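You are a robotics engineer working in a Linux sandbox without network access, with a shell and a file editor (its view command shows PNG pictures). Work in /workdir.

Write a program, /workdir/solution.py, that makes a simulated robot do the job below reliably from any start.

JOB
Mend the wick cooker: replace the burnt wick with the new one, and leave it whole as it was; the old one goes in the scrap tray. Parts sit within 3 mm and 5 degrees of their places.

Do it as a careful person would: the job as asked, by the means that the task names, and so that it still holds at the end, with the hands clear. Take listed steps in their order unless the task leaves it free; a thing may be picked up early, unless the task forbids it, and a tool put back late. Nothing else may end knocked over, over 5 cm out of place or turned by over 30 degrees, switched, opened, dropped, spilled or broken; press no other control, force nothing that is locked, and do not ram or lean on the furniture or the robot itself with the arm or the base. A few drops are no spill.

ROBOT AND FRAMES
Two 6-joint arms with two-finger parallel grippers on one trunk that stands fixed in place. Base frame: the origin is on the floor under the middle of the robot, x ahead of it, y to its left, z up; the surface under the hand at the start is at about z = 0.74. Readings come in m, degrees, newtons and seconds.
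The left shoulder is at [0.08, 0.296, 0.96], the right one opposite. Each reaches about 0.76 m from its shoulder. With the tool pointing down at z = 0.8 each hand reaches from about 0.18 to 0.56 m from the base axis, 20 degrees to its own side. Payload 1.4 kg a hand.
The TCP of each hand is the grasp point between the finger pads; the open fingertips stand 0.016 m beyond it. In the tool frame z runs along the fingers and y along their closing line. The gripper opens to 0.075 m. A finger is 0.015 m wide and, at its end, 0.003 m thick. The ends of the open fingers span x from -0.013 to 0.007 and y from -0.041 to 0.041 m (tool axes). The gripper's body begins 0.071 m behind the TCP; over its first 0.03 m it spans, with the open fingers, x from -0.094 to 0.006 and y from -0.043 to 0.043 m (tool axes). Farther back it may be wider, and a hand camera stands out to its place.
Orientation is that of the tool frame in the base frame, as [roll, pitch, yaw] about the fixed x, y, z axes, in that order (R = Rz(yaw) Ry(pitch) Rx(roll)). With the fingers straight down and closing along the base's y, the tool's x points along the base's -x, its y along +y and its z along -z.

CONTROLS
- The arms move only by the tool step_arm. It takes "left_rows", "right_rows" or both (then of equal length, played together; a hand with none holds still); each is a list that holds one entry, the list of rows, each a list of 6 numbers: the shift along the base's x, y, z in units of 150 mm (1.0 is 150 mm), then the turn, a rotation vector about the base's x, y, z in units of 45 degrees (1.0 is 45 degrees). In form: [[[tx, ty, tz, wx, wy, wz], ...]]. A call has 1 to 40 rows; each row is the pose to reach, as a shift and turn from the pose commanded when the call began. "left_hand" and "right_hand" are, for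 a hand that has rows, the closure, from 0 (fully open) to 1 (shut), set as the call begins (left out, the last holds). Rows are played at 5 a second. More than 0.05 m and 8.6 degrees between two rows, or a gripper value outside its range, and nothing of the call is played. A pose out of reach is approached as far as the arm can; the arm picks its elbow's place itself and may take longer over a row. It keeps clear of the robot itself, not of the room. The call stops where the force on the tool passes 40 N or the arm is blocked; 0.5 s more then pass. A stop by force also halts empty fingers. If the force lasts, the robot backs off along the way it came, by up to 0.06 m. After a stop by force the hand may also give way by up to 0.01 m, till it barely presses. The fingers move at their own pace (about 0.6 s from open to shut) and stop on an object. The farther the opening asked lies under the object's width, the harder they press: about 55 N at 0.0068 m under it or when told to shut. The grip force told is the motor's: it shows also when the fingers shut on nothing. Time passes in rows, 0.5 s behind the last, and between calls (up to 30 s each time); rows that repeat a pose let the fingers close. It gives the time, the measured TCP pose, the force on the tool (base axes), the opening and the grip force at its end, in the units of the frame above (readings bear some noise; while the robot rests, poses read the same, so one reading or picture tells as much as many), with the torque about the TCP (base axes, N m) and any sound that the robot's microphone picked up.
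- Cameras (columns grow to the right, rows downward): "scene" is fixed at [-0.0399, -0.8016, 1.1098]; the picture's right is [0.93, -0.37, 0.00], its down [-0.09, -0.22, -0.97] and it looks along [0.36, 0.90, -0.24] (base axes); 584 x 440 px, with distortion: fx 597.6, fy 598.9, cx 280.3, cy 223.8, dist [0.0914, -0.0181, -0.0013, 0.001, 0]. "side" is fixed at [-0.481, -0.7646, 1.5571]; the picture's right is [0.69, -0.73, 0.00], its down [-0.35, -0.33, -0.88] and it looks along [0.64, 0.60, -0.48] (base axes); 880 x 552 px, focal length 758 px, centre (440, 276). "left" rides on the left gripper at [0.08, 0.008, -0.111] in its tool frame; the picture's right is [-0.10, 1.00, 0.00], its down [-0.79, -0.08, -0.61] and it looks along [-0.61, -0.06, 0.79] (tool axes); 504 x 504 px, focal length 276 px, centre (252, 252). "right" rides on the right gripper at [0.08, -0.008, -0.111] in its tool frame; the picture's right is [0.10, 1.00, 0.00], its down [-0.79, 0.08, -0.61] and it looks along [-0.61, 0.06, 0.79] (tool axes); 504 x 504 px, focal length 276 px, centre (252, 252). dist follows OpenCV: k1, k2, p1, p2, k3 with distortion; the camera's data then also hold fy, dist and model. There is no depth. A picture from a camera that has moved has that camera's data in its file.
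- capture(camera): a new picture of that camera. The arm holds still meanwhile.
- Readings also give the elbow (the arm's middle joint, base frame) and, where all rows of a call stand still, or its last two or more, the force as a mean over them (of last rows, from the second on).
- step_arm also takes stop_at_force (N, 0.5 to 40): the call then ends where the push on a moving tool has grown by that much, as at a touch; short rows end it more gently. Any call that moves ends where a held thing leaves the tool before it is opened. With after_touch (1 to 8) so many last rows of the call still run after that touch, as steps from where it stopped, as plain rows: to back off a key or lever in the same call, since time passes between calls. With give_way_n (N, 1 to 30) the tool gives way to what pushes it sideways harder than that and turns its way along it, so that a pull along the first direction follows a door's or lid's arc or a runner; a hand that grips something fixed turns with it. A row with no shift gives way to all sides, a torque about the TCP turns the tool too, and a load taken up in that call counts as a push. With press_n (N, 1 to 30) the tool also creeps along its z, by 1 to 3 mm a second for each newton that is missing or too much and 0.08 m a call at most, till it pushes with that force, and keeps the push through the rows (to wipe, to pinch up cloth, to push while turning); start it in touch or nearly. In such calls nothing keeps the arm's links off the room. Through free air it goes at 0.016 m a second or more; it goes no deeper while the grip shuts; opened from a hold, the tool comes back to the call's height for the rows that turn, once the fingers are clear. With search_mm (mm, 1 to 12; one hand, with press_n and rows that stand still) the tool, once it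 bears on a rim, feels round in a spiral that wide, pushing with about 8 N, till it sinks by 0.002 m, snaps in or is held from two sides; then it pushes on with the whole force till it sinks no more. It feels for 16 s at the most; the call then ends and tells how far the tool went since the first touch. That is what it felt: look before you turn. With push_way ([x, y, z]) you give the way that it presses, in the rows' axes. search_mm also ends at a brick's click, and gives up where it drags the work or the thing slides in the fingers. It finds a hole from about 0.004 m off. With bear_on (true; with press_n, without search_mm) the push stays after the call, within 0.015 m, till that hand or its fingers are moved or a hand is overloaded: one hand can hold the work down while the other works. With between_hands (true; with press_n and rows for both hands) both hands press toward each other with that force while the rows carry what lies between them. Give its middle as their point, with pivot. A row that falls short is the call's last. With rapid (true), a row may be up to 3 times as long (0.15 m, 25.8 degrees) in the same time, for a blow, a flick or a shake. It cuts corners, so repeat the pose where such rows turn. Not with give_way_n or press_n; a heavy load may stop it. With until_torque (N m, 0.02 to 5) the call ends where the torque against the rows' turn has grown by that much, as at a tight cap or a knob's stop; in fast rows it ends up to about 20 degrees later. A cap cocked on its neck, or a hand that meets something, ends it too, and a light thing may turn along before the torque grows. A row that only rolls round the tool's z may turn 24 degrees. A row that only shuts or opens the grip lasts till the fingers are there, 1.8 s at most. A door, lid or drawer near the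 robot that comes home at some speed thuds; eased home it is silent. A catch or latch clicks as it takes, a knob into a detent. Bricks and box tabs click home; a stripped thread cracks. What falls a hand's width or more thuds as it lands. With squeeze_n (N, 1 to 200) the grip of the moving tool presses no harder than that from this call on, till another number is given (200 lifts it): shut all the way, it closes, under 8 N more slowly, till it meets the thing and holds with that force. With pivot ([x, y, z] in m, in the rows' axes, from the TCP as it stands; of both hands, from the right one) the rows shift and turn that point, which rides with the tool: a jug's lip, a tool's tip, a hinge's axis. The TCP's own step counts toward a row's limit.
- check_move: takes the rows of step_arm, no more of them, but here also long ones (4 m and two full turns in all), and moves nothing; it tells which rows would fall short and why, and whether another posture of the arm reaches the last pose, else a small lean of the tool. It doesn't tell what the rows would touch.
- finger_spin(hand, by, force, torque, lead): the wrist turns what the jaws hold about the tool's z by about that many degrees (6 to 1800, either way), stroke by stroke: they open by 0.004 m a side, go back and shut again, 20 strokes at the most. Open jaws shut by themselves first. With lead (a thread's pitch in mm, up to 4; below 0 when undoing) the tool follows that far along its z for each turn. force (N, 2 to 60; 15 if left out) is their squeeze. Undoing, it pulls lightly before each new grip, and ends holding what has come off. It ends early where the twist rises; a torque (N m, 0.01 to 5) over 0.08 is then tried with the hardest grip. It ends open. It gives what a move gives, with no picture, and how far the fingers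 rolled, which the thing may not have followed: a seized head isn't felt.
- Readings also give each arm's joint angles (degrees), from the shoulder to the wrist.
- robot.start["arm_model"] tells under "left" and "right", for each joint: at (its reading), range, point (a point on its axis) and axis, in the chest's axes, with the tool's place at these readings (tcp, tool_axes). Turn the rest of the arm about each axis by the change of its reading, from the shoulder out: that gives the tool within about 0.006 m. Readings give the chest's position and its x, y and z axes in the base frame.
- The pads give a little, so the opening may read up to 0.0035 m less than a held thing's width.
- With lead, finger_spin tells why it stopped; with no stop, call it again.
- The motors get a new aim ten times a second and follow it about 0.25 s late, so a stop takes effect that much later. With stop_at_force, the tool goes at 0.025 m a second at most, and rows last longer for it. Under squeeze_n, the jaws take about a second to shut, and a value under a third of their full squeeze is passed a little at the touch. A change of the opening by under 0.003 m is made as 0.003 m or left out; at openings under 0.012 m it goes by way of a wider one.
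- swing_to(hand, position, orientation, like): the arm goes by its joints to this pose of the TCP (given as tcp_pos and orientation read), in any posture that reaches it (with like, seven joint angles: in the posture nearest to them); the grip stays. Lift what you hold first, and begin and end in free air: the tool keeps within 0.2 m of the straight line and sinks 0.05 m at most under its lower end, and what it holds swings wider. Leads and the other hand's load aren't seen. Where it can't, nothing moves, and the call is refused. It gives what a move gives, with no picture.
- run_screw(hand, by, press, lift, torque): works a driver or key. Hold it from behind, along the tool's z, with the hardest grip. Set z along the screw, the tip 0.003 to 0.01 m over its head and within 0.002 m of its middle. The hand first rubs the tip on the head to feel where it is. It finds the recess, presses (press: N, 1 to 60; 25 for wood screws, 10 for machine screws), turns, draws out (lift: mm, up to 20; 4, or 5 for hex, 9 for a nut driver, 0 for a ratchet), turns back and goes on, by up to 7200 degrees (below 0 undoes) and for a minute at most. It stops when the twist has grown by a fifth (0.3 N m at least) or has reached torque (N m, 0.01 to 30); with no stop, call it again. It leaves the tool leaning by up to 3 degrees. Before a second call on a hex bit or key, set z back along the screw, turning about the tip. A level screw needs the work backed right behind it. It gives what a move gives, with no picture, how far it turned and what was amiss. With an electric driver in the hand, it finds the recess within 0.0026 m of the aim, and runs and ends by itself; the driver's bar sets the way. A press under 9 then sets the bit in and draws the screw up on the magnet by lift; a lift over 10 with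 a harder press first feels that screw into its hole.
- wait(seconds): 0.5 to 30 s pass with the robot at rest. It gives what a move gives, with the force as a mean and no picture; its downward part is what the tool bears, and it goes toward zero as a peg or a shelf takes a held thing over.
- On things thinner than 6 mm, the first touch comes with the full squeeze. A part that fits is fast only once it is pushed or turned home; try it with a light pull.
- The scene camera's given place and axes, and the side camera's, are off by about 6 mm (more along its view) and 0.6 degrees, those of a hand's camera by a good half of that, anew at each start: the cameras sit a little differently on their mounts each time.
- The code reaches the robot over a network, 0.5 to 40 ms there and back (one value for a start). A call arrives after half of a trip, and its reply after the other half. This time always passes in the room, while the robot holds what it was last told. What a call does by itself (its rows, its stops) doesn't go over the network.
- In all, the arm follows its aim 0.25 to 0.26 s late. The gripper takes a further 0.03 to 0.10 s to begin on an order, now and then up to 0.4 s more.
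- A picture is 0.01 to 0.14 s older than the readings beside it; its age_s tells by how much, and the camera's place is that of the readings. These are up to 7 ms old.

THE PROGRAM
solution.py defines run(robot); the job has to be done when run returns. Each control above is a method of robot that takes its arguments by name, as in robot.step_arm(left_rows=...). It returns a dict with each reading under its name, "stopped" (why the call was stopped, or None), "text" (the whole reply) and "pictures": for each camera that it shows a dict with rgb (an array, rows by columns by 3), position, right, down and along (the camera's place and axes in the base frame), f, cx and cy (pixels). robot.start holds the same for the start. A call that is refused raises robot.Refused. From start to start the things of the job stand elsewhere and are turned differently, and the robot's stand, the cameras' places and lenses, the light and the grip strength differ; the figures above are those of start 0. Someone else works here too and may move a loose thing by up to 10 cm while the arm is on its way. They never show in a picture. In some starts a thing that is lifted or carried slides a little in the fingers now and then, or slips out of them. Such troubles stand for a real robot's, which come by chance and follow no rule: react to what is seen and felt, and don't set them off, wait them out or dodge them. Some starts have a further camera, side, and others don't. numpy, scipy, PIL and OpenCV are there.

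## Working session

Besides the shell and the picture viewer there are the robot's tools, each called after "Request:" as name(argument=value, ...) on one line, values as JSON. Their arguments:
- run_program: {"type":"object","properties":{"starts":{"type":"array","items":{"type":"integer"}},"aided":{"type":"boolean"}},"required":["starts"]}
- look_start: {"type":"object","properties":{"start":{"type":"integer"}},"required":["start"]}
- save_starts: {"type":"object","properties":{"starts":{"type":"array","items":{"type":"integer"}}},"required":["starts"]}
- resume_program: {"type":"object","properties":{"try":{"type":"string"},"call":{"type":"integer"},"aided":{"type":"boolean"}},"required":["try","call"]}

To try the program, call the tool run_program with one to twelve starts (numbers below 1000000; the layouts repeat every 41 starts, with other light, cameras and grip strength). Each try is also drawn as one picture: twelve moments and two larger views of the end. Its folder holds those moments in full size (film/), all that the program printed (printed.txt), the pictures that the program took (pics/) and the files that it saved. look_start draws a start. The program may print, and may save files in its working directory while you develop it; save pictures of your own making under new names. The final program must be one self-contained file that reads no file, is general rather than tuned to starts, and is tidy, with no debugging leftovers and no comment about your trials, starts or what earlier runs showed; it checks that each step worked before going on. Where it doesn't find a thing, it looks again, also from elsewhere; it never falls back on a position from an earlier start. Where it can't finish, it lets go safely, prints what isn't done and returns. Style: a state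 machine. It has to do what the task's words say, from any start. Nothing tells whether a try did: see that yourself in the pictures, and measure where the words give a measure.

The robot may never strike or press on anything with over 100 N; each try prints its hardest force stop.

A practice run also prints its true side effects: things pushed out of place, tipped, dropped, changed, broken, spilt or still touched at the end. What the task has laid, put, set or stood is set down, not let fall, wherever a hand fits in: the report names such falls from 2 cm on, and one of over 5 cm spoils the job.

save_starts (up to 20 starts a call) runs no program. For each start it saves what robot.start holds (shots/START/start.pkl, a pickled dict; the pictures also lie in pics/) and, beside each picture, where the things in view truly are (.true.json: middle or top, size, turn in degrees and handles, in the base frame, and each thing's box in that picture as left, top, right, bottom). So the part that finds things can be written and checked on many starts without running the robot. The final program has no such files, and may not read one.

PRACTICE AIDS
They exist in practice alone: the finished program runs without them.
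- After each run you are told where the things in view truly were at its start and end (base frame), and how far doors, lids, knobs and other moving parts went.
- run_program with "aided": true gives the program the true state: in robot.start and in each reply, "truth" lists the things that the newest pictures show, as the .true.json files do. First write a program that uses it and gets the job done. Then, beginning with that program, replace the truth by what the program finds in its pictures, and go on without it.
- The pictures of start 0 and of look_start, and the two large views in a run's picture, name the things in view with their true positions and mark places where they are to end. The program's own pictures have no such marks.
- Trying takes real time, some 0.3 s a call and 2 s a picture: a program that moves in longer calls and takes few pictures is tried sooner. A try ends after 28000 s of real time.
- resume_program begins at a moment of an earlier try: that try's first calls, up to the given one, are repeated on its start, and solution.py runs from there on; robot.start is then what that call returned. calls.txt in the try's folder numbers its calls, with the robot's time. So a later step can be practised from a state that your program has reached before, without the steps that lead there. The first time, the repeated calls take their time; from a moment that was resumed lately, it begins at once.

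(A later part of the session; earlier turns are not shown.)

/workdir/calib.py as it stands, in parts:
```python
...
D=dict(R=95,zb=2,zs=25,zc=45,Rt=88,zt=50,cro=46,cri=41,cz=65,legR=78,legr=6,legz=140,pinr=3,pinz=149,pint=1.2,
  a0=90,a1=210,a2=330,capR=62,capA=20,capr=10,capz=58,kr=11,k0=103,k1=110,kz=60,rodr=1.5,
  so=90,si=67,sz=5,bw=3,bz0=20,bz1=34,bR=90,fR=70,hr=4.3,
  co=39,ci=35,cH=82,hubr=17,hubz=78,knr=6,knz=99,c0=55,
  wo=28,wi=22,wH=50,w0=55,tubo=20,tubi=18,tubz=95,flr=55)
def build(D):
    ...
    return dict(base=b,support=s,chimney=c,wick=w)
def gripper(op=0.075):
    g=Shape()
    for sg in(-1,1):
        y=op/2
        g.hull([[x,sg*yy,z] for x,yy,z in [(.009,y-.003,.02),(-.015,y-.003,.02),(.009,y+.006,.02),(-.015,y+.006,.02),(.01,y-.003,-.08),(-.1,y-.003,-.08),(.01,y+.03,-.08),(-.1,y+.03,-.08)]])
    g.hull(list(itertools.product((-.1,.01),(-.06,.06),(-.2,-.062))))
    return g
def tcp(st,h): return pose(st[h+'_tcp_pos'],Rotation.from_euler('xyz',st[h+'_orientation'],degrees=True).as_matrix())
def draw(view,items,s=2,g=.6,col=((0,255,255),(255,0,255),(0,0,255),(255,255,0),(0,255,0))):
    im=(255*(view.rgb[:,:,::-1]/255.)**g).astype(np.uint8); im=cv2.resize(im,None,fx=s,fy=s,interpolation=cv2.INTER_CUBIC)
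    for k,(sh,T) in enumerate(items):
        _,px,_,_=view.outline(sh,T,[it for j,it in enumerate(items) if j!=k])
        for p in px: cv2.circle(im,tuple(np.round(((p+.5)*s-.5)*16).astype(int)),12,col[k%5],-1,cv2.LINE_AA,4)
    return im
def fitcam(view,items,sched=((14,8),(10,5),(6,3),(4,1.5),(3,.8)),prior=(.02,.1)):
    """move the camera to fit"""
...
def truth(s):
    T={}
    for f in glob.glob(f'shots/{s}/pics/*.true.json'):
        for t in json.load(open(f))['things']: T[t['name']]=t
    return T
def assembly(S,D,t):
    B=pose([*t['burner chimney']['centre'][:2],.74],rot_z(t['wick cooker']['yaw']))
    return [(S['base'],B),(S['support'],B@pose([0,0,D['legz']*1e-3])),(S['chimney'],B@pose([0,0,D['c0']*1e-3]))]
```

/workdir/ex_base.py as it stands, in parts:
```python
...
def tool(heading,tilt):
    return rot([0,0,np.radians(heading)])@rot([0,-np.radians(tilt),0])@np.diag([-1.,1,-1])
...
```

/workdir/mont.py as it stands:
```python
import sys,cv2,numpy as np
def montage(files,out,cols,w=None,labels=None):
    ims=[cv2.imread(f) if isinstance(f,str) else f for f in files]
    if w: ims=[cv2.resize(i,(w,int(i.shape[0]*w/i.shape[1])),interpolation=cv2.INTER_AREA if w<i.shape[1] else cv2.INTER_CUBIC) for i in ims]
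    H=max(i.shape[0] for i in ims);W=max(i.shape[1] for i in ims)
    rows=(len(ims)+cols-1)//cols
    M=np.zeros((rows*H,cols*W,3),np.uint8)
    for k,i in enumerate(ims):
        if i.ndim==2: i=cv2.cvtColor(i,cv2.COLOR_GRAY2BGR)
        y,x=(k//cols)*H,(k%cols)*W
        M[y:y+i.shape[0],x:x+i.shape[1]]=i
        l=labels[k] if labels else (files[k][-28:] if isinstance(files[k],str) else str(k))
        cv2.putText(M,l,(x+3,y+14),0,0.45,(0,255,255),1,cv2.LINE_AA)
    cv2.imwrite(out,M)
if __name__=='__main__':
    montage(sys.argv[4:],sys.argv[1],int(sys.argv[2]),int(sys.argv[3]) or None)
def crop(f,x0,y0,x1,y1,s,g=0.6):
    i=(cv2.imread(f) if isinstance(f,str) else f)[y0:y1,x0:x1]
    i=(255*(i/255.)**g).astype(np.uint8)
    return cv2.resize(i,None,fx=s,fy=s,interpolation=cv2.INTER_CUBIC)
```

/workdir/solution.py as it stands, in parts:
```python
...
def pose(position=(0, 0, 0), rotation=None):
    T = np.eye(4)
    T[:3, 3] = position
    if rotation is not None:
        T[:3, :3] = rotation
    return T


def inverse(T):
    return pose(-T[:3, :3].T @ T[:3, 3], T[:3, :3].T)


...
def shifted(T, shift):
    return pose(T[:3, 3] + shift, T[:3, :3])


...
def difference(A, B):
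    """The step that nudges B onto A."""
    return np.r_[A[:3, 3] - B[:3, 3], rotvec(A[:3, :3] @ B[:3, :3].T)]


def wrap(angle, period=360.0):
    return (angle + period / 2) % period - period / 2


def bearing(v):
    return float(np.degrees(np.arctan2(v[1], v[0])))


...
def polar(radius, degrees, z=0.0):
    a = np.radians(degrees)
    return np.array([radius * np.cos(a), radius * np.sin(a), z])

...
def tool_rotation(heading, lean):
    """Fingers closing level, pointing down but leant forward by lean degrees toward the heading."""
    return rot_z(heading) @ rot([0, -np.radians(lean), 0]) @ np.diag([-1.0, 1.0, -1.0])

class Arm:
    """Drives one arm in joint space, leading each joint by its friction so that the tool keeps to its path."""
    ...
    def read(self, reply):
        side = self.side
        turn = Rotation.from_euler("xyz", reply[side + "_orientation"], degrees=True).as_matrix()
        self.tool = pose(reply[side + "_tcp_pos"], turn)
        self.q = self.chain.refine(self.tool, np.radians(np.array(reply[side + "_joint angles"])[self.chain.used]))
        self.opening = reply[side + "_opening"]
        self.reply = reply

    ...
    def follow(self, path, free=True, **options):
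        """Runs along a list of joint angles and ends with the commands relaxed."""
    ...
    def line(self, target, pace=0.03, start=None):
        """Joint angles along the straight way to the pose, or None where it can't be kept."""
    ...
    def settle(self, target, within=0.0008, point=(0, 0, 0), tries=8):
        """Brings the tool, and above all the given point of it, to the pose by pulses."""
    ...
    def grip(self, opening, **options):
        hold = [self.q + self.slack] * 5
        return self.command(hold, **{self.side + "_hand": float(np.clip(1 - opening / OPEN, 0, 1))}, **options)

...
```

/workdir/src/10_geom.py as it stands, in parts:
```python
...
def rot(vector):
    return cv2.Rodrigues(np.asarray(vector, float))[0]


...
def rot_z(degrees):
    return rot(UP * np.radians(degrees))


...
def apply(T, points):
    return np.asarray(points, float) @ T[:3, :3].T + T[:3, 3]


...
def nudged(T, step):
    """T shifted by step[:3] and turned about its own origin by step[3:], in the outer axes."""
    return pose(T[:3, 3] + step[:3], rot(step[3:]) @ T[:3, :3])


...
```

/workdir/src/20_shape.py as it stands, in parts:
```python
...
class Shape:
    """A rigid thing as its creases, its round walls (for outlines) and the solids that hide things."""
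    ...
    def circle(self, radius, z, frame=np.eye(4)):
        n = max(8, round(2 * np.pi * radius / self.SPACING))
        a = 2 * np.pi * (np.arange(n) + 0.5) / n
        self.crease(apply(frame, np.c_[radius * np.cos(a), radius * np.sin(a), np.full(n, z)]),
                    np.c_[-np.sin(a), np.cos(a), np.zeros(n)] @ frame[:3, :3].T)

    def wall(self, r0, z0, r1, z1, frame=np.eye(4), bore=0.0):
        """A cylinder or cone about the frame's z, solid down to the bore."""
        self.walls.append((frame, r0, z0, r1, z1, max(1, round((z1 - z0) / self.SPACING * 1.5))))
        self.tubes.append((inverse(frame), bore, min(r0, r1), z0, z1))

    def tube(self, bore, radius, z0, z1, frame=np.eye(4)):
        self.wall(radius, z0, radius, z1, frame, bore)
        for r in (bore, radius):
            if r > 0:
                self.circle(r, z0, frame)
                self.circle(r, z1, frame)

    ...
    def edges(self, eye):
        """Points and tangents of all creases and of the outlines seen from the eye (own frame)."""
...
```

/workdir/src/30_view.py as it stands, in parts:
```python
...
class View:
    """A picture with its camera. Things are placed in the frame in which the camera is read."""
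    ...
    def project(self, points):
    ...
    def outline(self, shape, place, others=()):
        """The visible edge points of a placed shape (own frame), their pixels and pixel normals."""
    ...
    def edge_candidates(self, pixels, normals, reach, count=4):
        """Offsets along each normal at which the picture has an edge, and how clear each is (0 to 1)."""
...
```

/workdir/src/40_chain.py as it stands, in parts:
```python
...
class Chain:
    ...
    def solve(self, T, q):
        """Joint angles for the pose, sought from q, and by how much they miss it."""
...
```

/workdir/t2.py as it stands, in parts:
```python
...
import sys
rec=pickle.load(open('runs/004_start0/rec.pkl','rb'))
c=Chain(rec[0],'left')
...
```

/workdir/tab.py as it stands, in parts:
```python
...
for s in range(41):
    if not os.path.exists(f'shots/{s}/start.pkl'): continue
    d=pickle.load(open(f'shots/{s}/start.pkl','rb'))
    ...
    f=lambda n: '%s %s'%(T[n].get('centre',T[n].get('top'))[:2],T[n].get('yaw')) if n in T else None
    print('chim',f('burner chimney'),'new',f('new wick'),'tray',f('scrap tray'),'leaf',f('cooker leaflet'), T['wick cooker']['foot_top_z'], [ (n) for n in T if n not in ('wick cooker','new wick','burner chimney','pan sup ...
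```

```bash
cd /workdir; cat > ex_dis.py <<'E'
OPEN=0.075
def run(robot):
    np.set_printoptions(suppress=True,linewidth=200,precision=2)
    t={x['name']:x for x in robot.start['truth']}; S=build(D); rec=[]
    L=Arm(robot,'left'); Rr=Arm(robot,'right')
    def mv(a,T,pace=.03,free=True):
        p=a.line(T,pace)
        if p is None: print('UNREACH',T[:3,3]); return
        ok=a.follow(p,free); d=difference(a.tool,T)
        if not ok: print('stop',a.reply['stopped'])
    def cap(a,tag,cam=None):
        r=robot.capture(camera=cam or a.side); tr={x['name']:x for x in r['truth']}
        for c,p in r['pictures'].items():
            rec.append(dict(tag=tag,cam=c,pic=dict(p),L=L.tool,R=Rr.tool,qL=L.q,qR=Rr.q,oL=L.opening,oR=Rr.opening,truth=tr))
        return View(p,[(gripper(a.opening),a.tool)])
    def locate(tag,n):
        v=cap(L,tag); C=v.camera.copy(); it=assembly(S,D,t); it=[it[i] for i in n]
        if 'C' in st: v.camera=st['C']@C
        q=fitcam(v,it,((25,14),(20,10),(14,8),(10,5),(6,3),(4,1.5),(3,.8))[0 if 'C' not in st else 3:]); st['C']=v.camera@inverse(C)
        print(tag,q,difference(v.camera,C)*np.repeat([1e3,57.3],3))
        return inverse(st['C'])@assembly(S,D,t)[0][1]
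    st={}
    B=assembly(S,D,t)[0][1]; c=B[:3,3]; yaw=t['wick cooker']['yaw']; nat=bearing(c-[.06,.3,0])
    k=min(range(6),key=lambda k:abs(wrap(yaw-90+60*k-nat))); hd=wrap(yaw-90+60*k); far=k%2==0
    lean=20
    def G(x,z,h=0,l=lean): return pose(polar(x,hd-yaw,z),tool_rotation(hd-yaw+h,l))
    mv(L,pose(c+polar(-.03,hd,.27),tool_rotation(hd,lean)))
    B=locate('full',(0,1,2)); gx=.02 if far else -.03
    L.grip(.04); mv(L,B@G(gx,.22)); B=locate('full',(0,1,2)); mv(L,B@G(gx,.19),.01); L.settle(B@G(gx,.19)); mv(L,B@G(gx,.169),.01); L.settle(B@G(gx,.169)); cap(L,'full')
    def report(tag):
        r=robot.wait(seconds=1); L.read(r); print(tag,'open',L.opening,r['left_grasp_force'],'F',r['left_wrist_force'],[(x['name'],x['centre'],x['yaw'],x['tilt']) for x in r['truth'] if x['name'] in('pan support','burner chimney','burnt wick','wick cooker')])
    report('pre'); L.grip(0); report('gripped'); cap(L,'heldS')
    for z in (.18,.19,.21,.25):
        mv(L,B@G(gx,z),.005); cap(L,'heldS')
    report('lifted')
    def park(spot,h,z,op):
        T=pose([*spot,L.tool[2,3]],tool_rotation(h,lean)); mv(L,T); mv(L,pose([*spot,.74+z+.03],T[:3,:3])); cap(L,'park')
        for i in range(12):
            mv(L,pose([*spot,.74+z+.015-.003*i],T[:3,:3]),free=False); print('  ',(L.tool[:3,3]-[*spot,.74+z])*1e3,np.degrees(L.slack),L.reply['left_wrist_force'])
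            if L.tool[2,3]-(.74+z+.015-.003*i)>.006: break
        L.grip(op); report('released'); mv(L,shifted(L.tool,[0,0,.05]),.01); cap(L,'parked'); mv(L,shifted(L.tool,[-.02,0,.06])); cap(L,'parked'); mv(L,pose([*spot,1.0],T[:3,:3]))
    park([c[0]+.03,c[1]+.33],15,.029,.04)
    for h,l,z,x in ((0,10,.25,0),(40,20,.21,0),(-40,20,.21,0),(0,40,.2,-.04),(0,20,.19,0)):
        mv(L,B@G(x,z,h,l)); Bn=locate('nosup',(0,2))
    B=Bn; mv(L,B@G(-.003,.175),.01); L.settle(B@G(-.003,.175)); mv(L,B@G(-.003,.158),.01); L.settle(B@G(-.003,.1565)); cap(L,'nosup')
    L.grip(0); report('gripped'); cap(L,'heldC')
    for z in (.17,.19,.21,.23,.26):
        mv(L,B@G(-.003,z),.005); cap(L,'heldC')
    report('lifted')
    park([c[0],c[1]+.17],0,.1015,.04)
    L.grip(.075)
    for h,l,z,x in ((0,10,.25,0),(40,20,.2,0),(-40,20,.2,0),(0,40,.2,-.04),(0,20,.17,0)):
        mv(L,B@G(x,z,h,l)); Bn=locate('nochim',(0,))
    B=Bn; L.grip(.068); h=0
    mv(L,B@G(-.003,.135,h),.01); L.settle(B@G(-.003,.135,h)); cap(L,'nochim'); mv(L,B@G(-.003,.1,h),.01); L.settle(B@G(-.003,.1,h)); cap(L,'nochim')
    L.grip(0,squeeze_n=25); L.grip(0); report('gripped'); cap(L,'heldW')
    for z in (.115,.13,.145,.16,.18,.24):
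        mv(L,B@G(-.003,z,h),.005); cap(L,'heldW'); print(z,L.reply['left_wrist_force'],(L.tool[:3,3]-(B@G(-.003,z,h))[:3,3])*1e3)
    report('lifted')
    park([c[0]-.02,c[1]-.15],-30,.045,.075)
    for h,l,z,x in ((0,10,.25,0),(40,20,.2,0),(-40,20,.2,0),(0,40,.2,-.04),(0,20,.17,0),(0,20,.14,0)):
        mv(L,B@G(x,z,h,l)); Bn=locate('bare',(0,))
    mv(L,B@G(0,.25))
    mv(L,pose([.4,.12,1.02],tool_rotation(0,25)))
    mv(Rr,pose([.35,-.25,1.0],tool_rotation(20,30)))
    mv(Rr,pose([.3,-.12,1.09],tool_rotation(65,50)))
    for h,l in ((0,25),(-60,25),(60,25)):
        mv(L,pose([.4,.12,1.02],tool_rotation(h,l))); cap(Rr,'grip'); cap(L,'grip','scene'); cap(L,'grip','side')
    pickle.dump(rec,open('rec.pkl','wb'))
E
(cat src/[0-4]*; sed -e '2d' calib.py; cat ex_dis.py) > solution.py
```

```text
(no output)
```

Request:
run_program(starts=[8], aided=true)

```text
start 8: the program ran to its end; ended at 209 s after 176 calls; force stops 0; side effects: none; picture: runs/007_start8/film.png
truly, at the start (base frame, m): wick cooker middle [0.389, 0.145, 0.816], turned -45.0 degrees; new wick middle [0.497, -0.065, 0.765], turned -139.0 degrees; burner chimney middle [0.394, 0.15, 0.844], turned -45.0 degrees; pan support middle [0.395, 0.15, 0.897], turned -45.0 degrees; burnt wick middle [0.394, 0.15, 0.82], turned -45.0 degrees; stove scrap top [0.35, -0.13, 0.744], turned -90.0 degrees; scrap tray middle [0.35, -0.13, 0.754], turned -90.0 degrees
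truly, at the end (base frame, m): wick cooker middle [0.389, 0.145, 0.816], turned -45.0 degrees; new wick middle [0.497, -0.065, 0.765], turned -139.0 degrees; burner chimney middle [0.394, 0.316, 0.789], turned -28.0 degrees; pan support middle [0.405, 0.471, 0.757], turned -14.0 degrees; burnt wick middle [0.375, 0.01, 0.765], turned -59.0 degrees; stove scrap top [0.35, -0.13, 0.744], turned -90.0 degrees; scrap tray middle [0.35, -0.13, 0.754], turned -90.0 degrees; cooker leaflet middle [0.75, 0.168, 0.873], turned -100.0 degrees
.6] [-0.01  0.62 -0.01  0.35  0.05  0.14] [0.5, -0.3, -1.0]
   [4.9 0.4 9.3] [0.02 0.94 0.15 0.51 0.06 0.15] [-1.7, 0.2, 0.3]
released open 0.0398 0.0 F [-1.2, -0.5, 1.2] [('wick cooker', [0.389, 0.145, 0.816], -45.0, 0), ('burner chimney', [0.394, 0.316, 0.789], -28.0, 0), ('pan support', [0.405, 0.471, 0.757], -14.0, 0), ('burnt wick', [0.394, 0.15, 0.82], -45.0, 0)]
nochim (np.float32(0.6622044), 1162) [ 2.82  1.05 -2.93  1.07  3.59  1.35]
nochim (np.float32(0.5678128), 1027) [ 3.6   1.97 -5.05  0.3   3.57  1.32]
nochim (np.float32(0.5512587), 1017) [-0.56  3.22 -5.61  1.4   3.38  0.98]
nochim (np.float32(0.5394328), 917) [ 0.38  4.67 -9.84  0.7   3.29  0.55]
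nochim (np.float32(0.57614154), 942) [-0.19  2.3  -5.24  0.89  3.36  0.9 ]
gripped open 0.0544 21.7 F [0.1, -0.1, 0.0] [('wick cooker', [0.389, 0.145, 0.816], -45.0, 0), ('burner chimney', [0.394, 0.316, 0.789], -28.0, 0), ('pan support', [0.405, 0.471, 0.757], -14.0, 0), ('burnt wick', [0.395, 0.15, 0.821], -45.0, 1)]
0.115 [-0.5, -0.7, -0.1] [ 1.57 -0.72 -1.38]
0.13 [-1.4, -0.8, -1.2] [ 2.45 -0.36  0.95]
0.145 [0.5, -0.5, 0.0] [ 3.42 -1.    1.48]
0.16 [-0.4, 0.1, -0.7] [1.2  0.26 1.01]
0.18 [0.0, -0.2, -0.7] [0.17 0.44 0.34]
0.24 [0.6, 0.5, -1.5] [1.18 0.78 0.15]
lifted open 0.0544 21.8 F [-0.3, 0.2, -0.6] [('wick cooker', [0.389, 0.145, 0.816], -45.0, 0), ('burner chimney', [0.394, 0.316, 0.789], -28.0, 0), ('pan support', [0.405, 0.471, 0.757], -14.0, 0), ('burnt wick', [0.387, 0.154, 0.961], -45.0, 0)]
   [ 1.1 -2.  18.5] [-0.07  0.49 -0.05  0.28  0.03 -0.11] [-1.4, 0.3, -0.5]
   [ 2.4 -3.2 16.4] [-0.07  0.69 -0.28  0.91 -0.   -0.13] [-3.5, 1.7, -1.4]
   [ 2.  -2.7 14.1] [-0.09  0.7  -0.05  0.39 -0.01  0.09] [-0.4, 1.0, 0.9]
   [ 3.5 -3.7 13.8] [-0.06  1.07 -0.11  0.68 -0.06  0.08] [-1.8, 0.7, 1.1]
released open 0.075 0.1 F [-1.1, 0.9, 0.3] [('wick cooker', [0.389, 0.145, 0.816], -45.0, 0), ('burner chimney', [0.394, 0.316, 0.789], -28.0, 0), ('pan support', [0.405, 0.471, 0.757], -14.0, 0), ('burnt wick', [0.375, 0.01, 0.765], -59.0, 0)]
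bare (np.float32(0.67861915), 1279) [ 1.27  0.44 -3.32  1.13  3.17  1.44]
bare (np.float32(0.5652029), 1005) [ 3.69  2.24 -4.69  0.27  3.51  1.33]
bare (np.float32(0.5537319), 1024) [-0.64  2.65 -5.26  1.5   3.32  1.02]
bare (np.float32(0.59674287), 942) [ 0.9   4.15 -7.66  0.89  3.64  0.62]
bare (np.float32(0.54668254), 959) [-0.16  3.17 -5.17  0.82  3.33  0.71]
bare (np.float32(0.5025938), 970) [ 1.28  1.46 -3.28  1.11  3.76  1.  ]
UNREACH [0.4  0.12 1.02]
```

```bash
cd /workdir; grep -E "^(pre|gripped|lifted|full|nosup)" runs/007_start8/printed.txt | cut -c1-250; python3 - <<'E'
import pickle,cv2
from mont import *
rec=pickle.load(open('runs/007_start8/rec.pkl','rb'))
print([(i,r['tag']) for i,r in enumerate(rec)])
def sel(tag): return [i for i,r in enumerate(rec) if r['tag']==tag]
ids=[sel('heldS')[0],sel('heldS')[3],sel('heldC')[0],sel('heldC')[4],sel('nochim')[4],sel('heldW')[0],sel('heldW')[4],sel('bare')[1],sel('bare')[4]]
montage([crop(rec[i]['pic']['rgb'][:,:,::-1],30,0,480,370,1.3,.7) for i in ids],'v/a.png',3,labels=[str(i) for i in ids])
E
```

```text
full (np.float32(0.5541541), 1748) [-0.62  1.73  0.6   0.93  3.2   1.28]
full (np.float32(0.5775112), 1270) [-0.03  1.06 -1.63  1.04  3.55  0.87]
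pre open 0.04 0.1 F [0.7, 1.4, -0.6] [('wick cooker', [0.389, 0.145, 0.816], -45.0, 0), ('burner chimney', [0.394, 0.15, 0.844], -45.0, 0), ('pan support', [0.395, 0.15, 0.897], -45.0, 0), ('burnt wick', [0.394, 0.15, 0.82], -45.0, 0)]
gripped open 0.0064 57.3 F [-1.1, -0.7, -0.7] [('wick cooker', [0.389, 0.145, 0.816], -45.0, 0), ('burner chimney', [0.394, 0.15, 0.844], -45.0, 0), ('pan support', [0.395, 0.151, 0.897], -45.0, 0), ('burnt wick', [0.394, 0.15, 0.82], -45.0, 0)]
lifted open 0.0064 57.1 F [1.7, -0.9, -1.7] [('wick cooker', [0.389, 0.145, 0.816], -45.0, 0), ('burner chimney', [0.394, 0.15, 0.844], -45.0, 0), ('pan support', [0.391, 0.153, 0.975], -45.0, 1), ('burnt wick', [0.394, 0.15, 0.82], -45.0, 0)]
nosup (np.float32(0.60715383), 1222) [ 2.44  0.51 -0.89  1.17  3.53  1.36]
nosup (np.float32(0.569066), 955) [ 6.42  2.6  -1.7   0.06  4.37  1.42]
nosup (np.float32(0.5482826), 989) [ 0.82  0.57 -2.19  2.17  3.73  0.93]
nosup (np.float32(0.46348032), 967) [ 5.18  1.4  -0.89  1.56  5.18  0.57]
nosup (np.float32(0.53040123), 945) [ 3.12  0.96 -1.52  1.22  4.53  0.94]
gripped open 0.0148 57.2 F [-0.5, -0.3, 0.9] [('wick cooker', [0.389, 0.145, 0.816], -45.0, 0), ('burner chimney', [0.395, 0.15, 0.845], -45.0, 1), ('pan support', [0.405, 0.471, 0.757], -14.0, 0), ('burnt wick', [0.394, 0.15, 0.82], -45.0, 0)]
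lifted open 0.0148 57.0 F [0.1, 1.0, -2.2] [('wick cooker', [0.389, 0.145, 0.816], -45.0, 0), ('burner chimney', [0.388, 0.153, 0.948], -44.0, 1), ('pan support', [0.405, 0.471, 0.757], -14.0, 0), ('burnt wick', [0.394, 0.15, 0.82], -45.0, 0)]
gripped open 0.0544 21.7 F [0.1, -0.1, 0.0] [('wick cooker', [0.389, 0.145, 0.816], -45.0, 0), ('burner chimney', [0.394, 0.316, 0.789], -28.0, 0), ('pan support', [0.405, 0.471, 0.757], -14.0, 0), ('burnt wick', [0.395, 0.15, 0.821], -45.0, 1)]
lifted open 0.0544 21.8 F [-0.3, 0.2, -0.6] [('wick cooker', [0.389, 0.145, 0.816], -45.0, 0), ('burner chimney', [0.394, 0.316, 0.789], -28.0, 0), ('pan support', [0.405, 0.471, 0.757], -14.0, 0), ('burnt wick', [0.387, 0.154, 0.961], -45.0, 0)]
[(0, 'full'), (1, 'full'), (2, 'full'), (3, 'heldS'), (4, 'heldS'), (5, 'heldS'), (6, 'heldS'), (7, 'heldS'), (8, 'park'), (9, 'parked'), (10, 'parked'), (11, 'nosup'), (12, 'nosup'), (13, 'nosup'), (14, 'nosup'), (15, 'nosup'), (16, 'nosup'), (17, 'heldC'), (18, 'heldC'), (19, 'heldC'), (20, 'heldC'), (21, 'heldC'), (22, 'heldC'), (23, 'park'), (24, 'parked'), (25, 'parked'), (26, 'nochim'), (27, 'nochim'), (28, 'nochim'), (29, 'nochim'), (30, 'nochim'), (31, 'nochim'), (32, 'nochim'), (33, 'heldW'), (34, 'heldW'), (35, 'heldW'), (36, 'heldW'), (37, 'heldW'), (38, 'heldW'), (39, 'heldW'), (40, 'park'), (41, 'parked'), (42, 'parked'), (43, 'bare'), (44, 'bare'), (45, 'bare'), (46, 'bare'), (47, 'bare'), (48, 'bare'), (49, 'grip'), (50, 'grip'), (51, 'grip'), (52, 'grip'), (53, 'grip'), (54, 'grip'), (55, 'grip'), (56, 'grip'), (57, 'grip')]
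```

View /workdir/v/a.png

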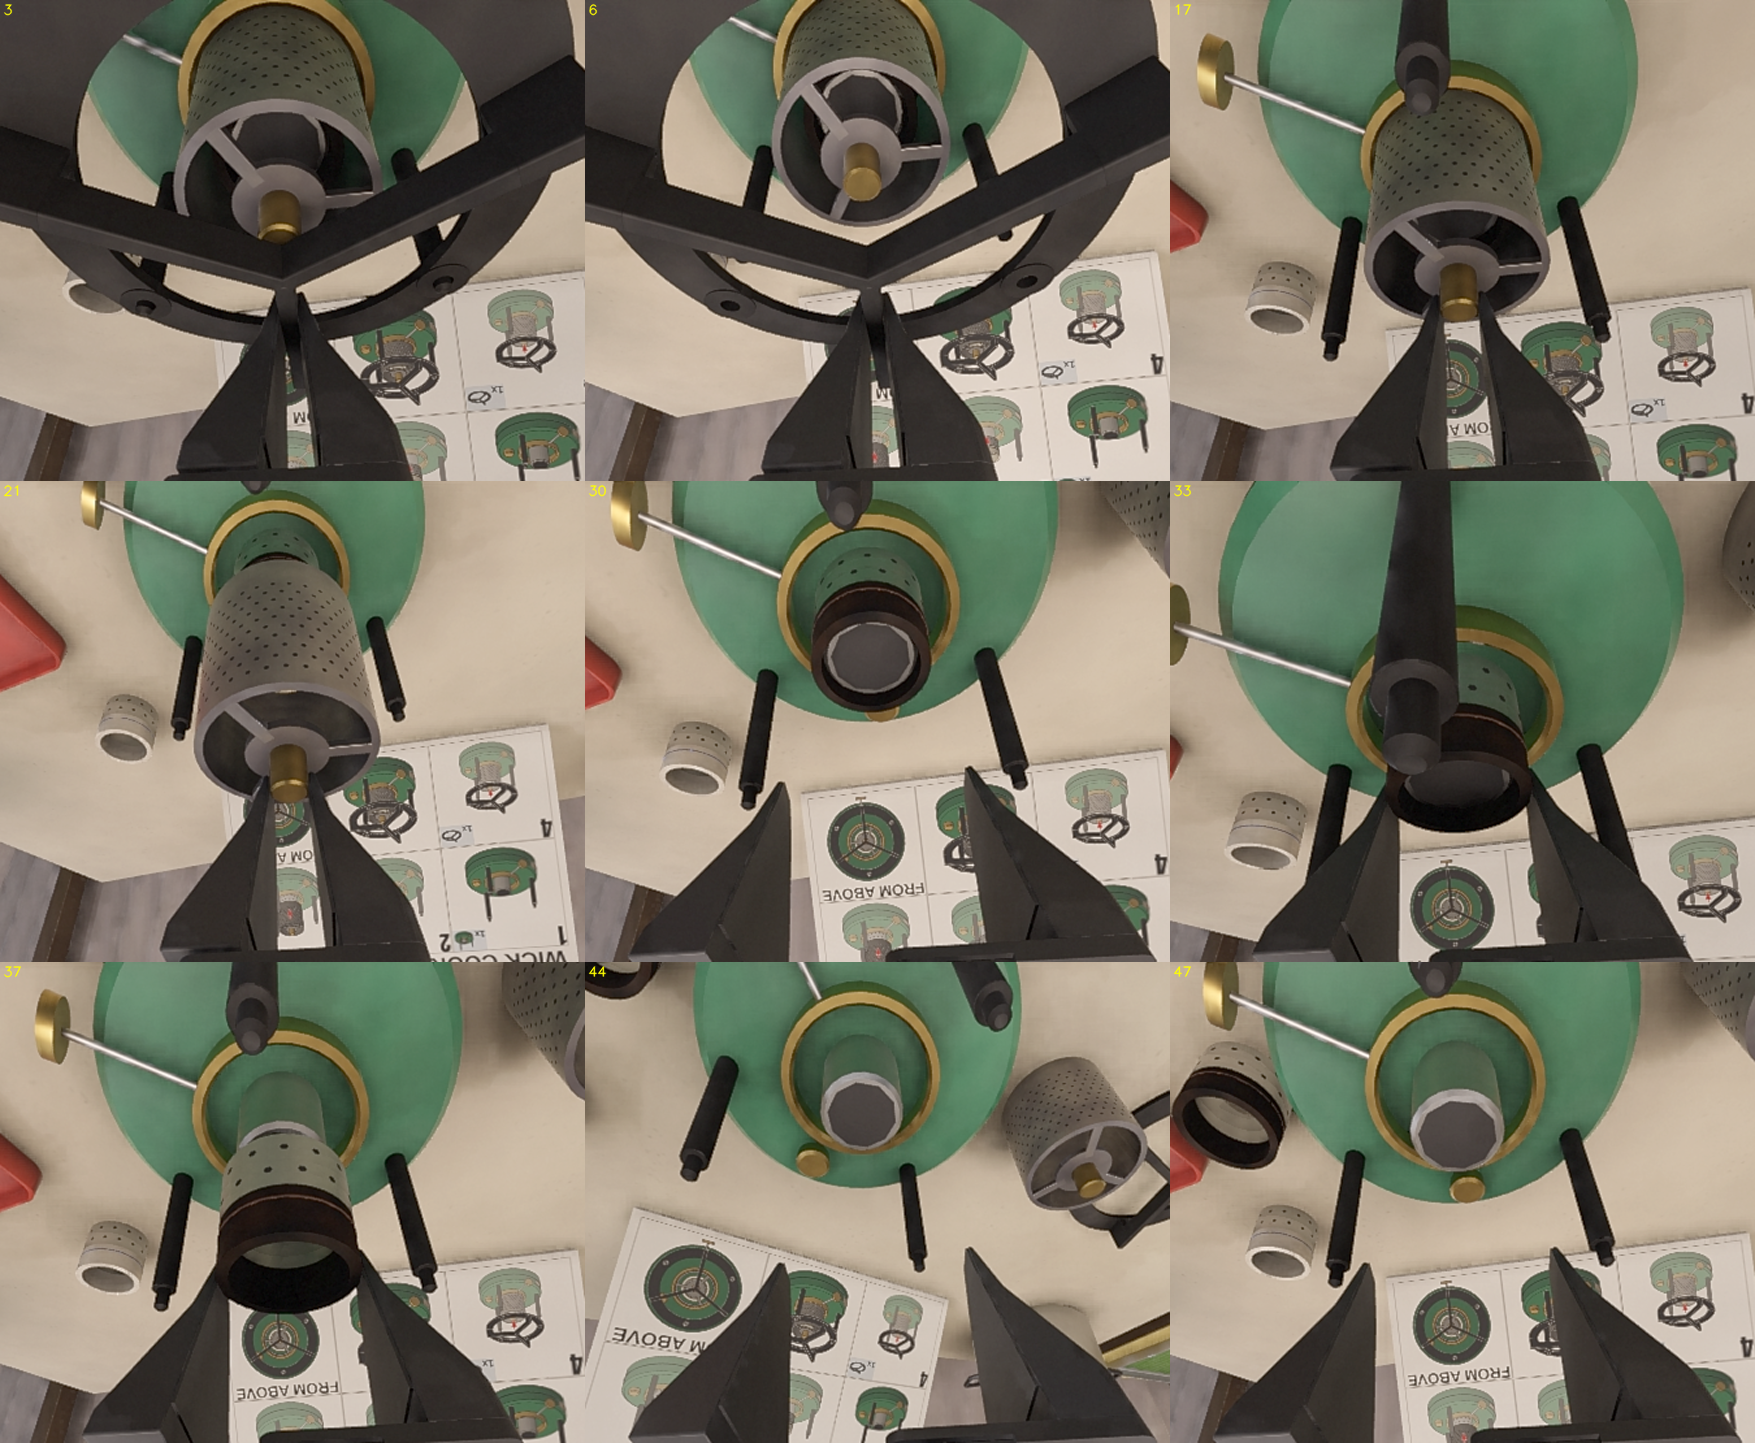

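```bash
cd /workdir; python3 - <<'E'
import pickle,cv2
from mont import *
rec=pickle.load(open('runs/007_start8/rec.pkl','rb'))
I=lambda i:rec[i]['pic']['rgb'][:,:,::-1]
montage([crop(I(49),100,0,400,260,2,.5),crop(I(52),100,0,400,260,2,.5),crop(I(55),100,0,400,260,2,.5),crop(I(46),150,0,360,180,2.85,.6),crop(I(24),100,0,400,260,2,.6),crop(I(41),150,20,360,200,2.85,.6)],'v/a.png',3)
E
```

```text
(no output)
```

View /workdir/v/a.png

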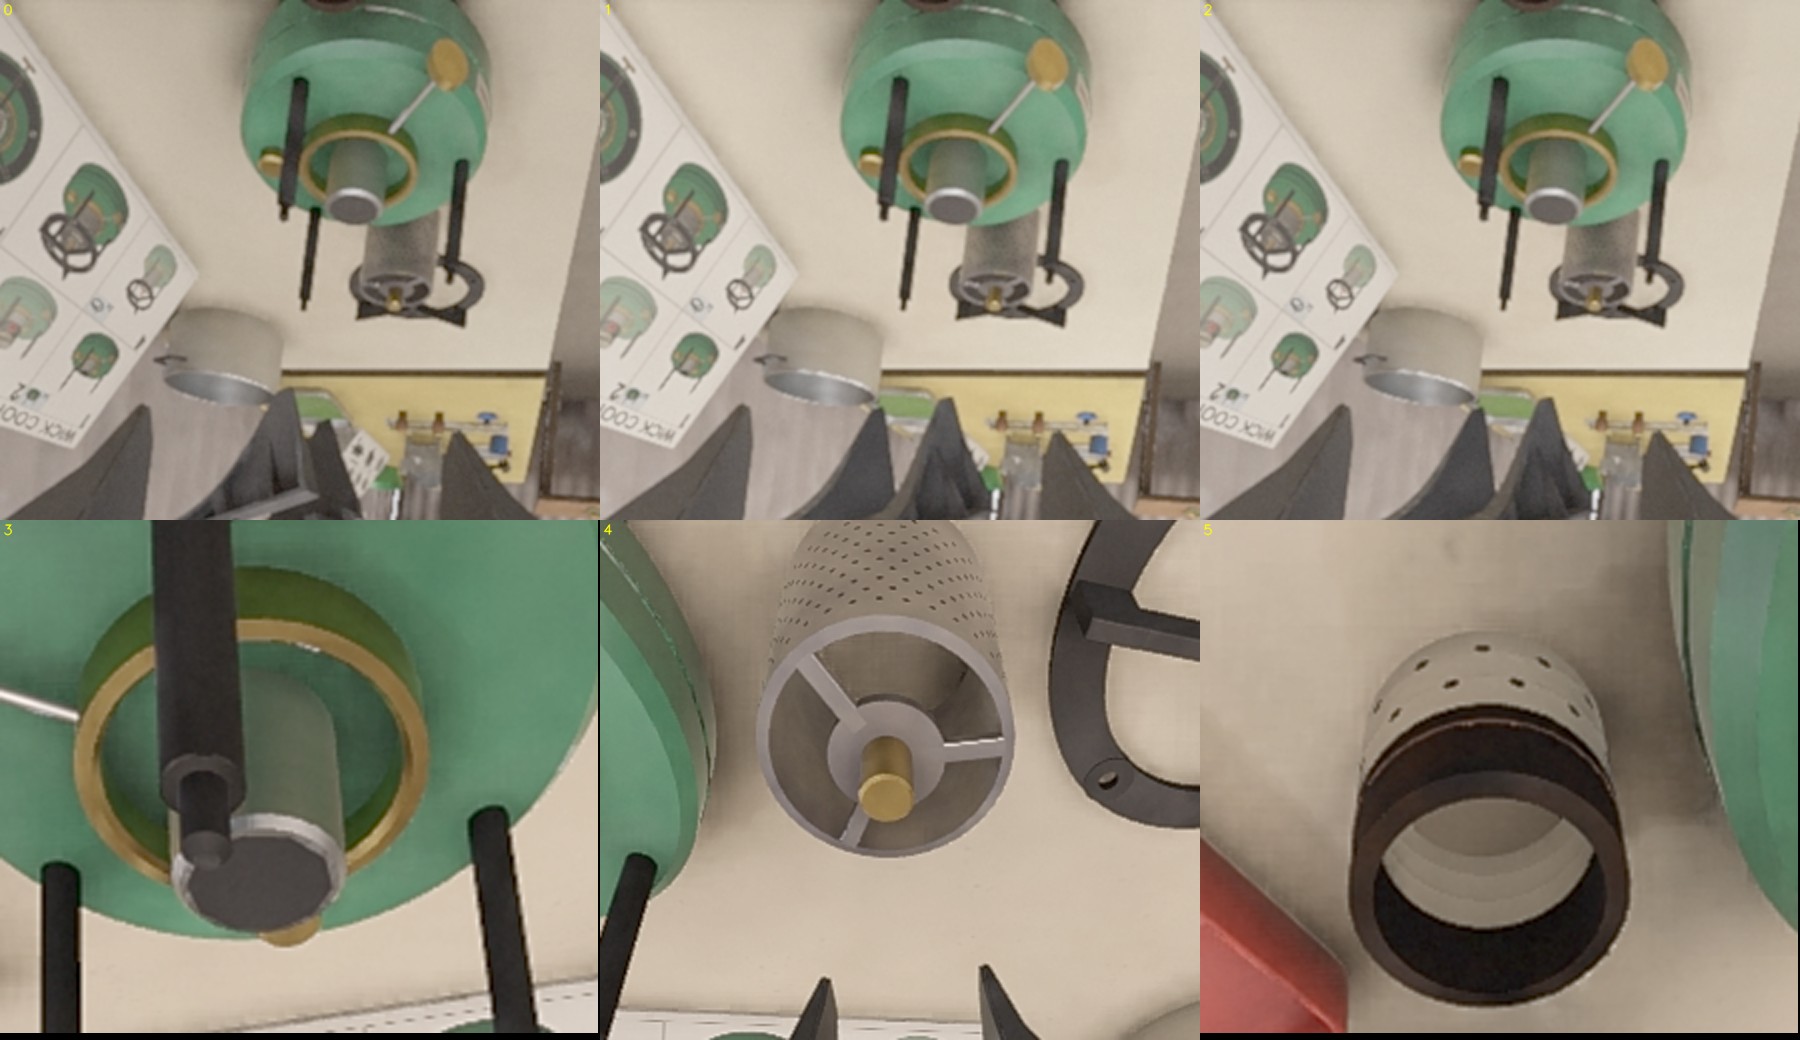

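```bash
cd /workdir; python3 - <<'E'
import re
s=open('calib.py').read()
a=s.index('D=dict('); b=s.index('def gripper')
new='''D=dict(R=95,Rb=92,zb=3,zs=25,zc=48,Rt=88,zt=55,cro=46,cri=41,cz=67,legR=78,legr=5.5,legz=140,pinr=3,pinz=149,pint=1.2,
  a0=90,a1=210,a2=330,capR=65,capA=50,capr=10,capz=63,kr=12,k0=103,k1=110,kz=61,rodr=1.5,
  so=88,si=67,sz=5,bw=3.5,bz0=20,bz1=34,bR=88,fR=70,hr=4.3,
  co=39,ci=35,cH=82,hubr=17,hubz=78,knr=7.5,knz=99,c0=55,spw=2.5,spA=0,
  wo=28,wi=22,wH=50,ws=27,wz=30,w0=55,tubo=20.5,tubt=17,tubz=95,tubH=99)
import os
if os.path.exists('/workdir/dims.json'): D.update(json.load(open('/workdir/dims.json')))
def build(D):
    m={k:v*1e-3 for k,v in D.items()}; m=type('M',(),m)
    b=Shape()
    b.wall(m.R,m.zb,m.R,m.zc); b.wall(m.R,m.zc,m.Rt,m.zt)
    b.circle(m.R,m.zb);b.circle(m.R,m.zs);b.circle(m.R,m.zc);b.circle(m.Rt,m.zt)
    b.tube(m.cri,m.cro,m.zt,m.cz)
    for a in (D['a0'],D['a1'],D['a2']):
        F=pose(polar(m.legR,a)); b.tube(0,m.legr,m.zt,m.legz,F); b.wall(m.pinr,m.legz,m.pinr,m.pinz,F); b.wall(m.pinr,m.pinz,m.pint,.152,F); b.circle(m.pint,.152,F)
    b.tube(0,m.capr,m.zt,m.capz,pose(polar(m.capR,D['capA'])))
    F=pose([0,0,m.kz],rot([np.pi/2,0,0])); b.tube(0,m.kr,m.k0,m.k1,F); b.wall(m.rodr,m.cro,m.rodr,m.k0,F)
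    t=Shape(); t.wall(m.tubo,m.zt,m.tubo,m.tubz); t.wall(m.tubo,m.tubz,m.tubt,m.tubH); t.circle(m.tubo,m.zt); t.circle(m.tubo,m.tubz); t.circle(m.tubt,m.tubH)
    s=Shape(); s.tube(m.si,m.so,0,m.sz)
    for a in (-90,30,150):
        F=pose(rotation=rot_z(a)); s.box([0,-m.bw,m.bz0],[m.bR,m.bw,m.bz1],F); s.box([m.fR,-m.bw,m.sz],[m.bR,m.bw,m.bz0+.001],F)
    for a in (D['a0'],D['a1'],D['a2']): s.circle(m.hr,m.sz+.0005,pose(polar(m.legR,a)))
    c=Shape(); c.tube(m.ci,m.co,0,m.cH); c.tube(0,m.hubr,m.hubz,m.cH); c.tube(0,m.knr,m.cH,m.knz)
    for a in (0,120,240): c.box([m.hubr-.001,-m.spw,m.hubz],[m.ci+.001,m.spw,m.cH],pose(rotation=rot_z(a+D['spA'])))
    w=Shape(); w.tube(m.wi,m.wo,m.wz,m.wH); w.wall(m.ws,0,m.ws,m.wz,bore=m.wi); w.circle(m.ws,0); w.circle(m.wi,0)
    return dict(base=b,support=s,chimney=c,wick=w,tube=t)
'''
open('calib.py','w').write(s[:a]+new+s[b:])
E
cat > ba.py <<'E'
from calib import *
from mont import *
import sys
def rel(n,D): return pose([0,0,{'support':D['legz'],'chimney':D['c0'],'wick':D['w0']}.get(n,0)*1e-3])
S=build(D); obs=[]
LONG=((25,14),(20,10),(14,8),(10,5),(6,3),(4,1.5),(3,.8))
def Tof(t,n):
    return pose([*t[n]['centre'][:2],t[n]['foot_top_z'][0]],rot_z(t[n]['yaw']))
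def add(v,names,B,tag,sched=LONG,thr=.45,occ=(),prior=(.02,.1)):
    base=list(v.blockers); v=View.__new__(View) if False else __import__('copy').copy(v); v.blockers=base+list(occ)
    q,n=fitcam(v,[(S[k],B@rel(k,D)) for k in names],sched,prior)
    if q>thr and n>60: obs.append([v,names,B,tag]); return v
if not os.path.exists('obs.pkl'):
    t=truth(0); B=assembly(S,D,t)[0][1]
    for r in pickle.load(open('runs/004_start0/rec.pkl','rb')):
        if r['tag']=='cap':
            c=list(r['pictures'])[0]; v=View(r['pictures'][c],[(gripper(),tcp(r['state'],c))])
            if c=='left': add(v,('base','support','chimney'),B,'a')
            else: add(v,('wick',),Tof(t,'new wick')@inverse(rel('wick',D)),'w',thr=.3)
    t=truth(8); B=assembly(S,D,t)[0][1]
    for r in pickle.load(open('runs/007_start8/rec.pkl','rb')):
        if r['cam'] not in('left','right'): continue
        g=(gripper(r['oL']),r['L']); v=View(r['pic'],[g] if r['cam']=='left' else [(gripper(),r['R'])])
        if r['cam']=='left': v.camera=nudged(v.camera,np.r_[.001,.002,-.003,np.radians([1,3.4,1.1])])
        names={'full':('base','support','chimney'),'nosup':('base','chimney'),'nochim':('base','wick','tube'),'bare':('base','tube'),'grip':('base','tube')}.get(r['tag'])
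        if names: add(v,names,B,r['tag'],LONG[2:] if r['cam']=='left' else LONG)
        tr={**t,**r['truth']}
        if r['tag'] in('parked','heldS','heldC','heldW','park','bare'):
            for n,k in (('pan support','support'),('burner chimney','chimney'),('burnt wick','wick')):
                T=Tof(tr,n); on=np.linalg.norm(T[:3,3]-(B@rel(k,D))[:3,3])<.01
                if not on and np.linalg.norm(T[:3,3]-r['L'][:3,3])<.22: add(v,(k,),T@inverse(rel(k,D)),k,LONG[3:],thr=.4,prior=(.005,.03))
    for s in range(41):
        d=pickle.load(open(f'shots/{s}/start.pkl','rb')); t=truth(s); B=assembly(S,D,t)[0][1]
        for c in ('scene','side'):
            v=View(d['pictures'][c])
            if v.focal[0]/np.linalg.norm(v.eye-B[:3,3])>750: add(v,('base','support','chimney'),B,c,LONG[2:],thr=.55,prior=(.01,.015))
    pickle.dump([(o[0].rgb,o[0].camera,o[0].focal,o[0].centre,o[0].dist,[(None,T) for _,T in o[0].blockers],*o[1:]) for o in obs],open('obs0.pkl','wb'))
import collections; print(collections.Counter(o[3] for o in obs))
keys=[k for k in D if k not in('Rb',)]
sig={k:3. for k in keys}; sig.update(R=.15,co=.15,wo=.15,legz=.3,c0=.3,w0=.3,knz=.3,bz1=.3,wH=.3,capA=20,capR=8,spA=20)
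D0=dict(D); D0.update(R=95,co=39,wo=28,legz=140,c0=55,w0=55,knz=99,bz1=34,wH=50)
for reach,sg in ((10,5),(8,4),(6,3),(5,2),(4,1.5),(3,1),(3,.8),(3,.7),(3,.7),(3,.7)):
    S=build(D); Sk=[build({**D,k:D[k]+1e-3}) for k in keys]
    H=np.diag([sig[k]**-2 for k in keys]); g=H@np.array([D0[k]-D[k] for k in keys]); back=[]; qs=[]
    for v,names,B,tag in obs:
        items=[(S[k],B@rel(k,D)) for k in names]; A=[];Rr=[];W=[]
        for i,k in enumerate(names):
            p,px,n,keep=v.outline(*items[i],[it for j,it in enumerate(items) if j!=i])
            if len(p)<3: continue
            off,st=v.edge_candidates(px,n,reach); P=apply(items[i][1],p); J=np.zeros((len(p),6+len(keys))); C=v.camera
            for a in range(6):
                v.camera=nudged(C,np.eye(6)[a]*1e-5); J[:,a]=((v.project(P)-px)*n).sum(1)/1e-5
            v.camera=C; eye=apply(inverse(items[i][1]),v.eye); full=S[k].edges(eye)[0]
            for a,key in enumerate(keys):
                if key in dep[k] if 'dep' in globals() else True:
                    pp=Sk[a][k].edges(eye)[0]
                    if len(pp)==len(full): J[:,6+a]=((v.project(apply(B@rel(k,{**D,key:D[key]+1e-3}),pp[keep]))-px)*n).sum(1)/1e-3
            w=st*np.exp(-.5*(off/sg)**2); w/=w.sum(1,keepdims=True)+.15; qs.append((st*(abs(off)<1)).max(1).mean())
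            A.append(J);Rr.append((w*off).sum(1));W.append(w.sum(1))
        A=np.vstack(A);r=np.concatenate(Rr);W=np.concatenate(W)
        Hh=A.T@(A*W[:,None])/4;gg=A.T@r/4; Hc=np.linalg.inv(Hh[:6,:6]+np.eye(6)*1e3)
        H+=Hh[6:,6:]-Hh[6:,:6]@Hc@Hh[:6,6:]; g+=gg[6:]-Hh[6:,:6]@Hc@gg[:6]; back.append((Hc,Hh[:6,6:],gg[:6]))
    dx=np.linalg.solve(H,g)
    for o,(Hc,Hx,gg) in zip(obs,back): o[0].camera=nudged(o[0].camera,Hc@(gg-Hx@dx))
    for k,d in zip(keys,dx): D[k]+=d
    print(reach,np.mean(qs).round(3),abs(dx).max().round(2),flush=True)
print({k:round(float(D[k]),2) for k in keys}); json.dump({k:float(v) for k,v in D.items()},open('dims.json','w'))
S=build(D); ims=[]
for tag,i in (('a',2),('nosup',1),('bare',1),('bare',3),('scene',0),('scene',3),('wick',2),('chimney',5),('w',0)):
    oo=[o for o in obs if o[3]==tag]
    if len(oo)<=i: continue
    v,names,B,_=oo[i]; it=[(S[k],B@rel(k,D)) for k in names]; px=np.vstack([v.outline(*x)[1] for x in it]); lo,hi=px.min(0),px.max(0); s=560/max(hi-lo+20)
    im=draw(v,it,s); x,y=np.maximum((lo-10)*s,0).astype(int); ims.append(im[y:y+560,x:x+560])
montage(ims,'v/a.png',3)
E
time python3 ba.py
```

```text
Counter({'a': 7, 'wick': 7, 'nosup': 6, 'nochim': 6, 'chimney': 5, 'bare': 5, 'support': 4, 'w': 3, 'full': 3, 'grip': 3, 'side': 3})
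10 0.533 3.55
8 0.527 1.74
6 0.536 1.42
5 0.576 1.27
4 0.646 0.78
3 0.703 0.67
3 0.736 0.4
3 0.742 0.31
3 0.744 0.74
3 0.743 0.33
{'R': 95.07, 'zb': 4.57, 'zs': 26.25, 'zc': 48.15, 'Rt': 89.06, 'zt': 55.22, 'cro': 46.02, 'cri': 41.62, 'cz': 69.02, 'legR': 79.13, 'legr': 6.32, 'legz': 139.91, 'pinr': 3.76, 'pinz': 149.67, 'pint': 1.9, 'a0': 89.98, 'a1': 209.99, 'a2': 330.01, 'capR': 62.05, 'capA': 49.2, 'capr': 8.25, 'capz': 69.49, 'kr': 12.75, 'k0': 103.97, 'k1': 110.06, 'kz': 62.33, 'rodr': 0.77, 'so': 90.02, 'si': 68.0, 'sz': 5.78, 'bw': 3.2, 'bz0': 18.33, 'bz1': 33.24, 'bR': 88.89, 'fR': 68.1, 'hr': 4.31, 'co': 39.07, 'ci': 35.32, 'cH': 79.53, 'hubr': 18.12, 'hubz': 79.48, 'knr': 7.67, 'knz': 99.06, 'c0': 55.2, 'spw': 3.05, 'spA': -0.02, 'wo': 27.97, 'wi': 23.08, 'wH': 49.99, 'ws': 27.92, 'wz': 28.29, 'w0': 54.89, 'tubo': 22.44, 'tubt': 18.71, 'tubz': 95.77, 'tubH': 99.41}
real	0m33.065s
user	0m57.586s
sys	0m0.539s
```

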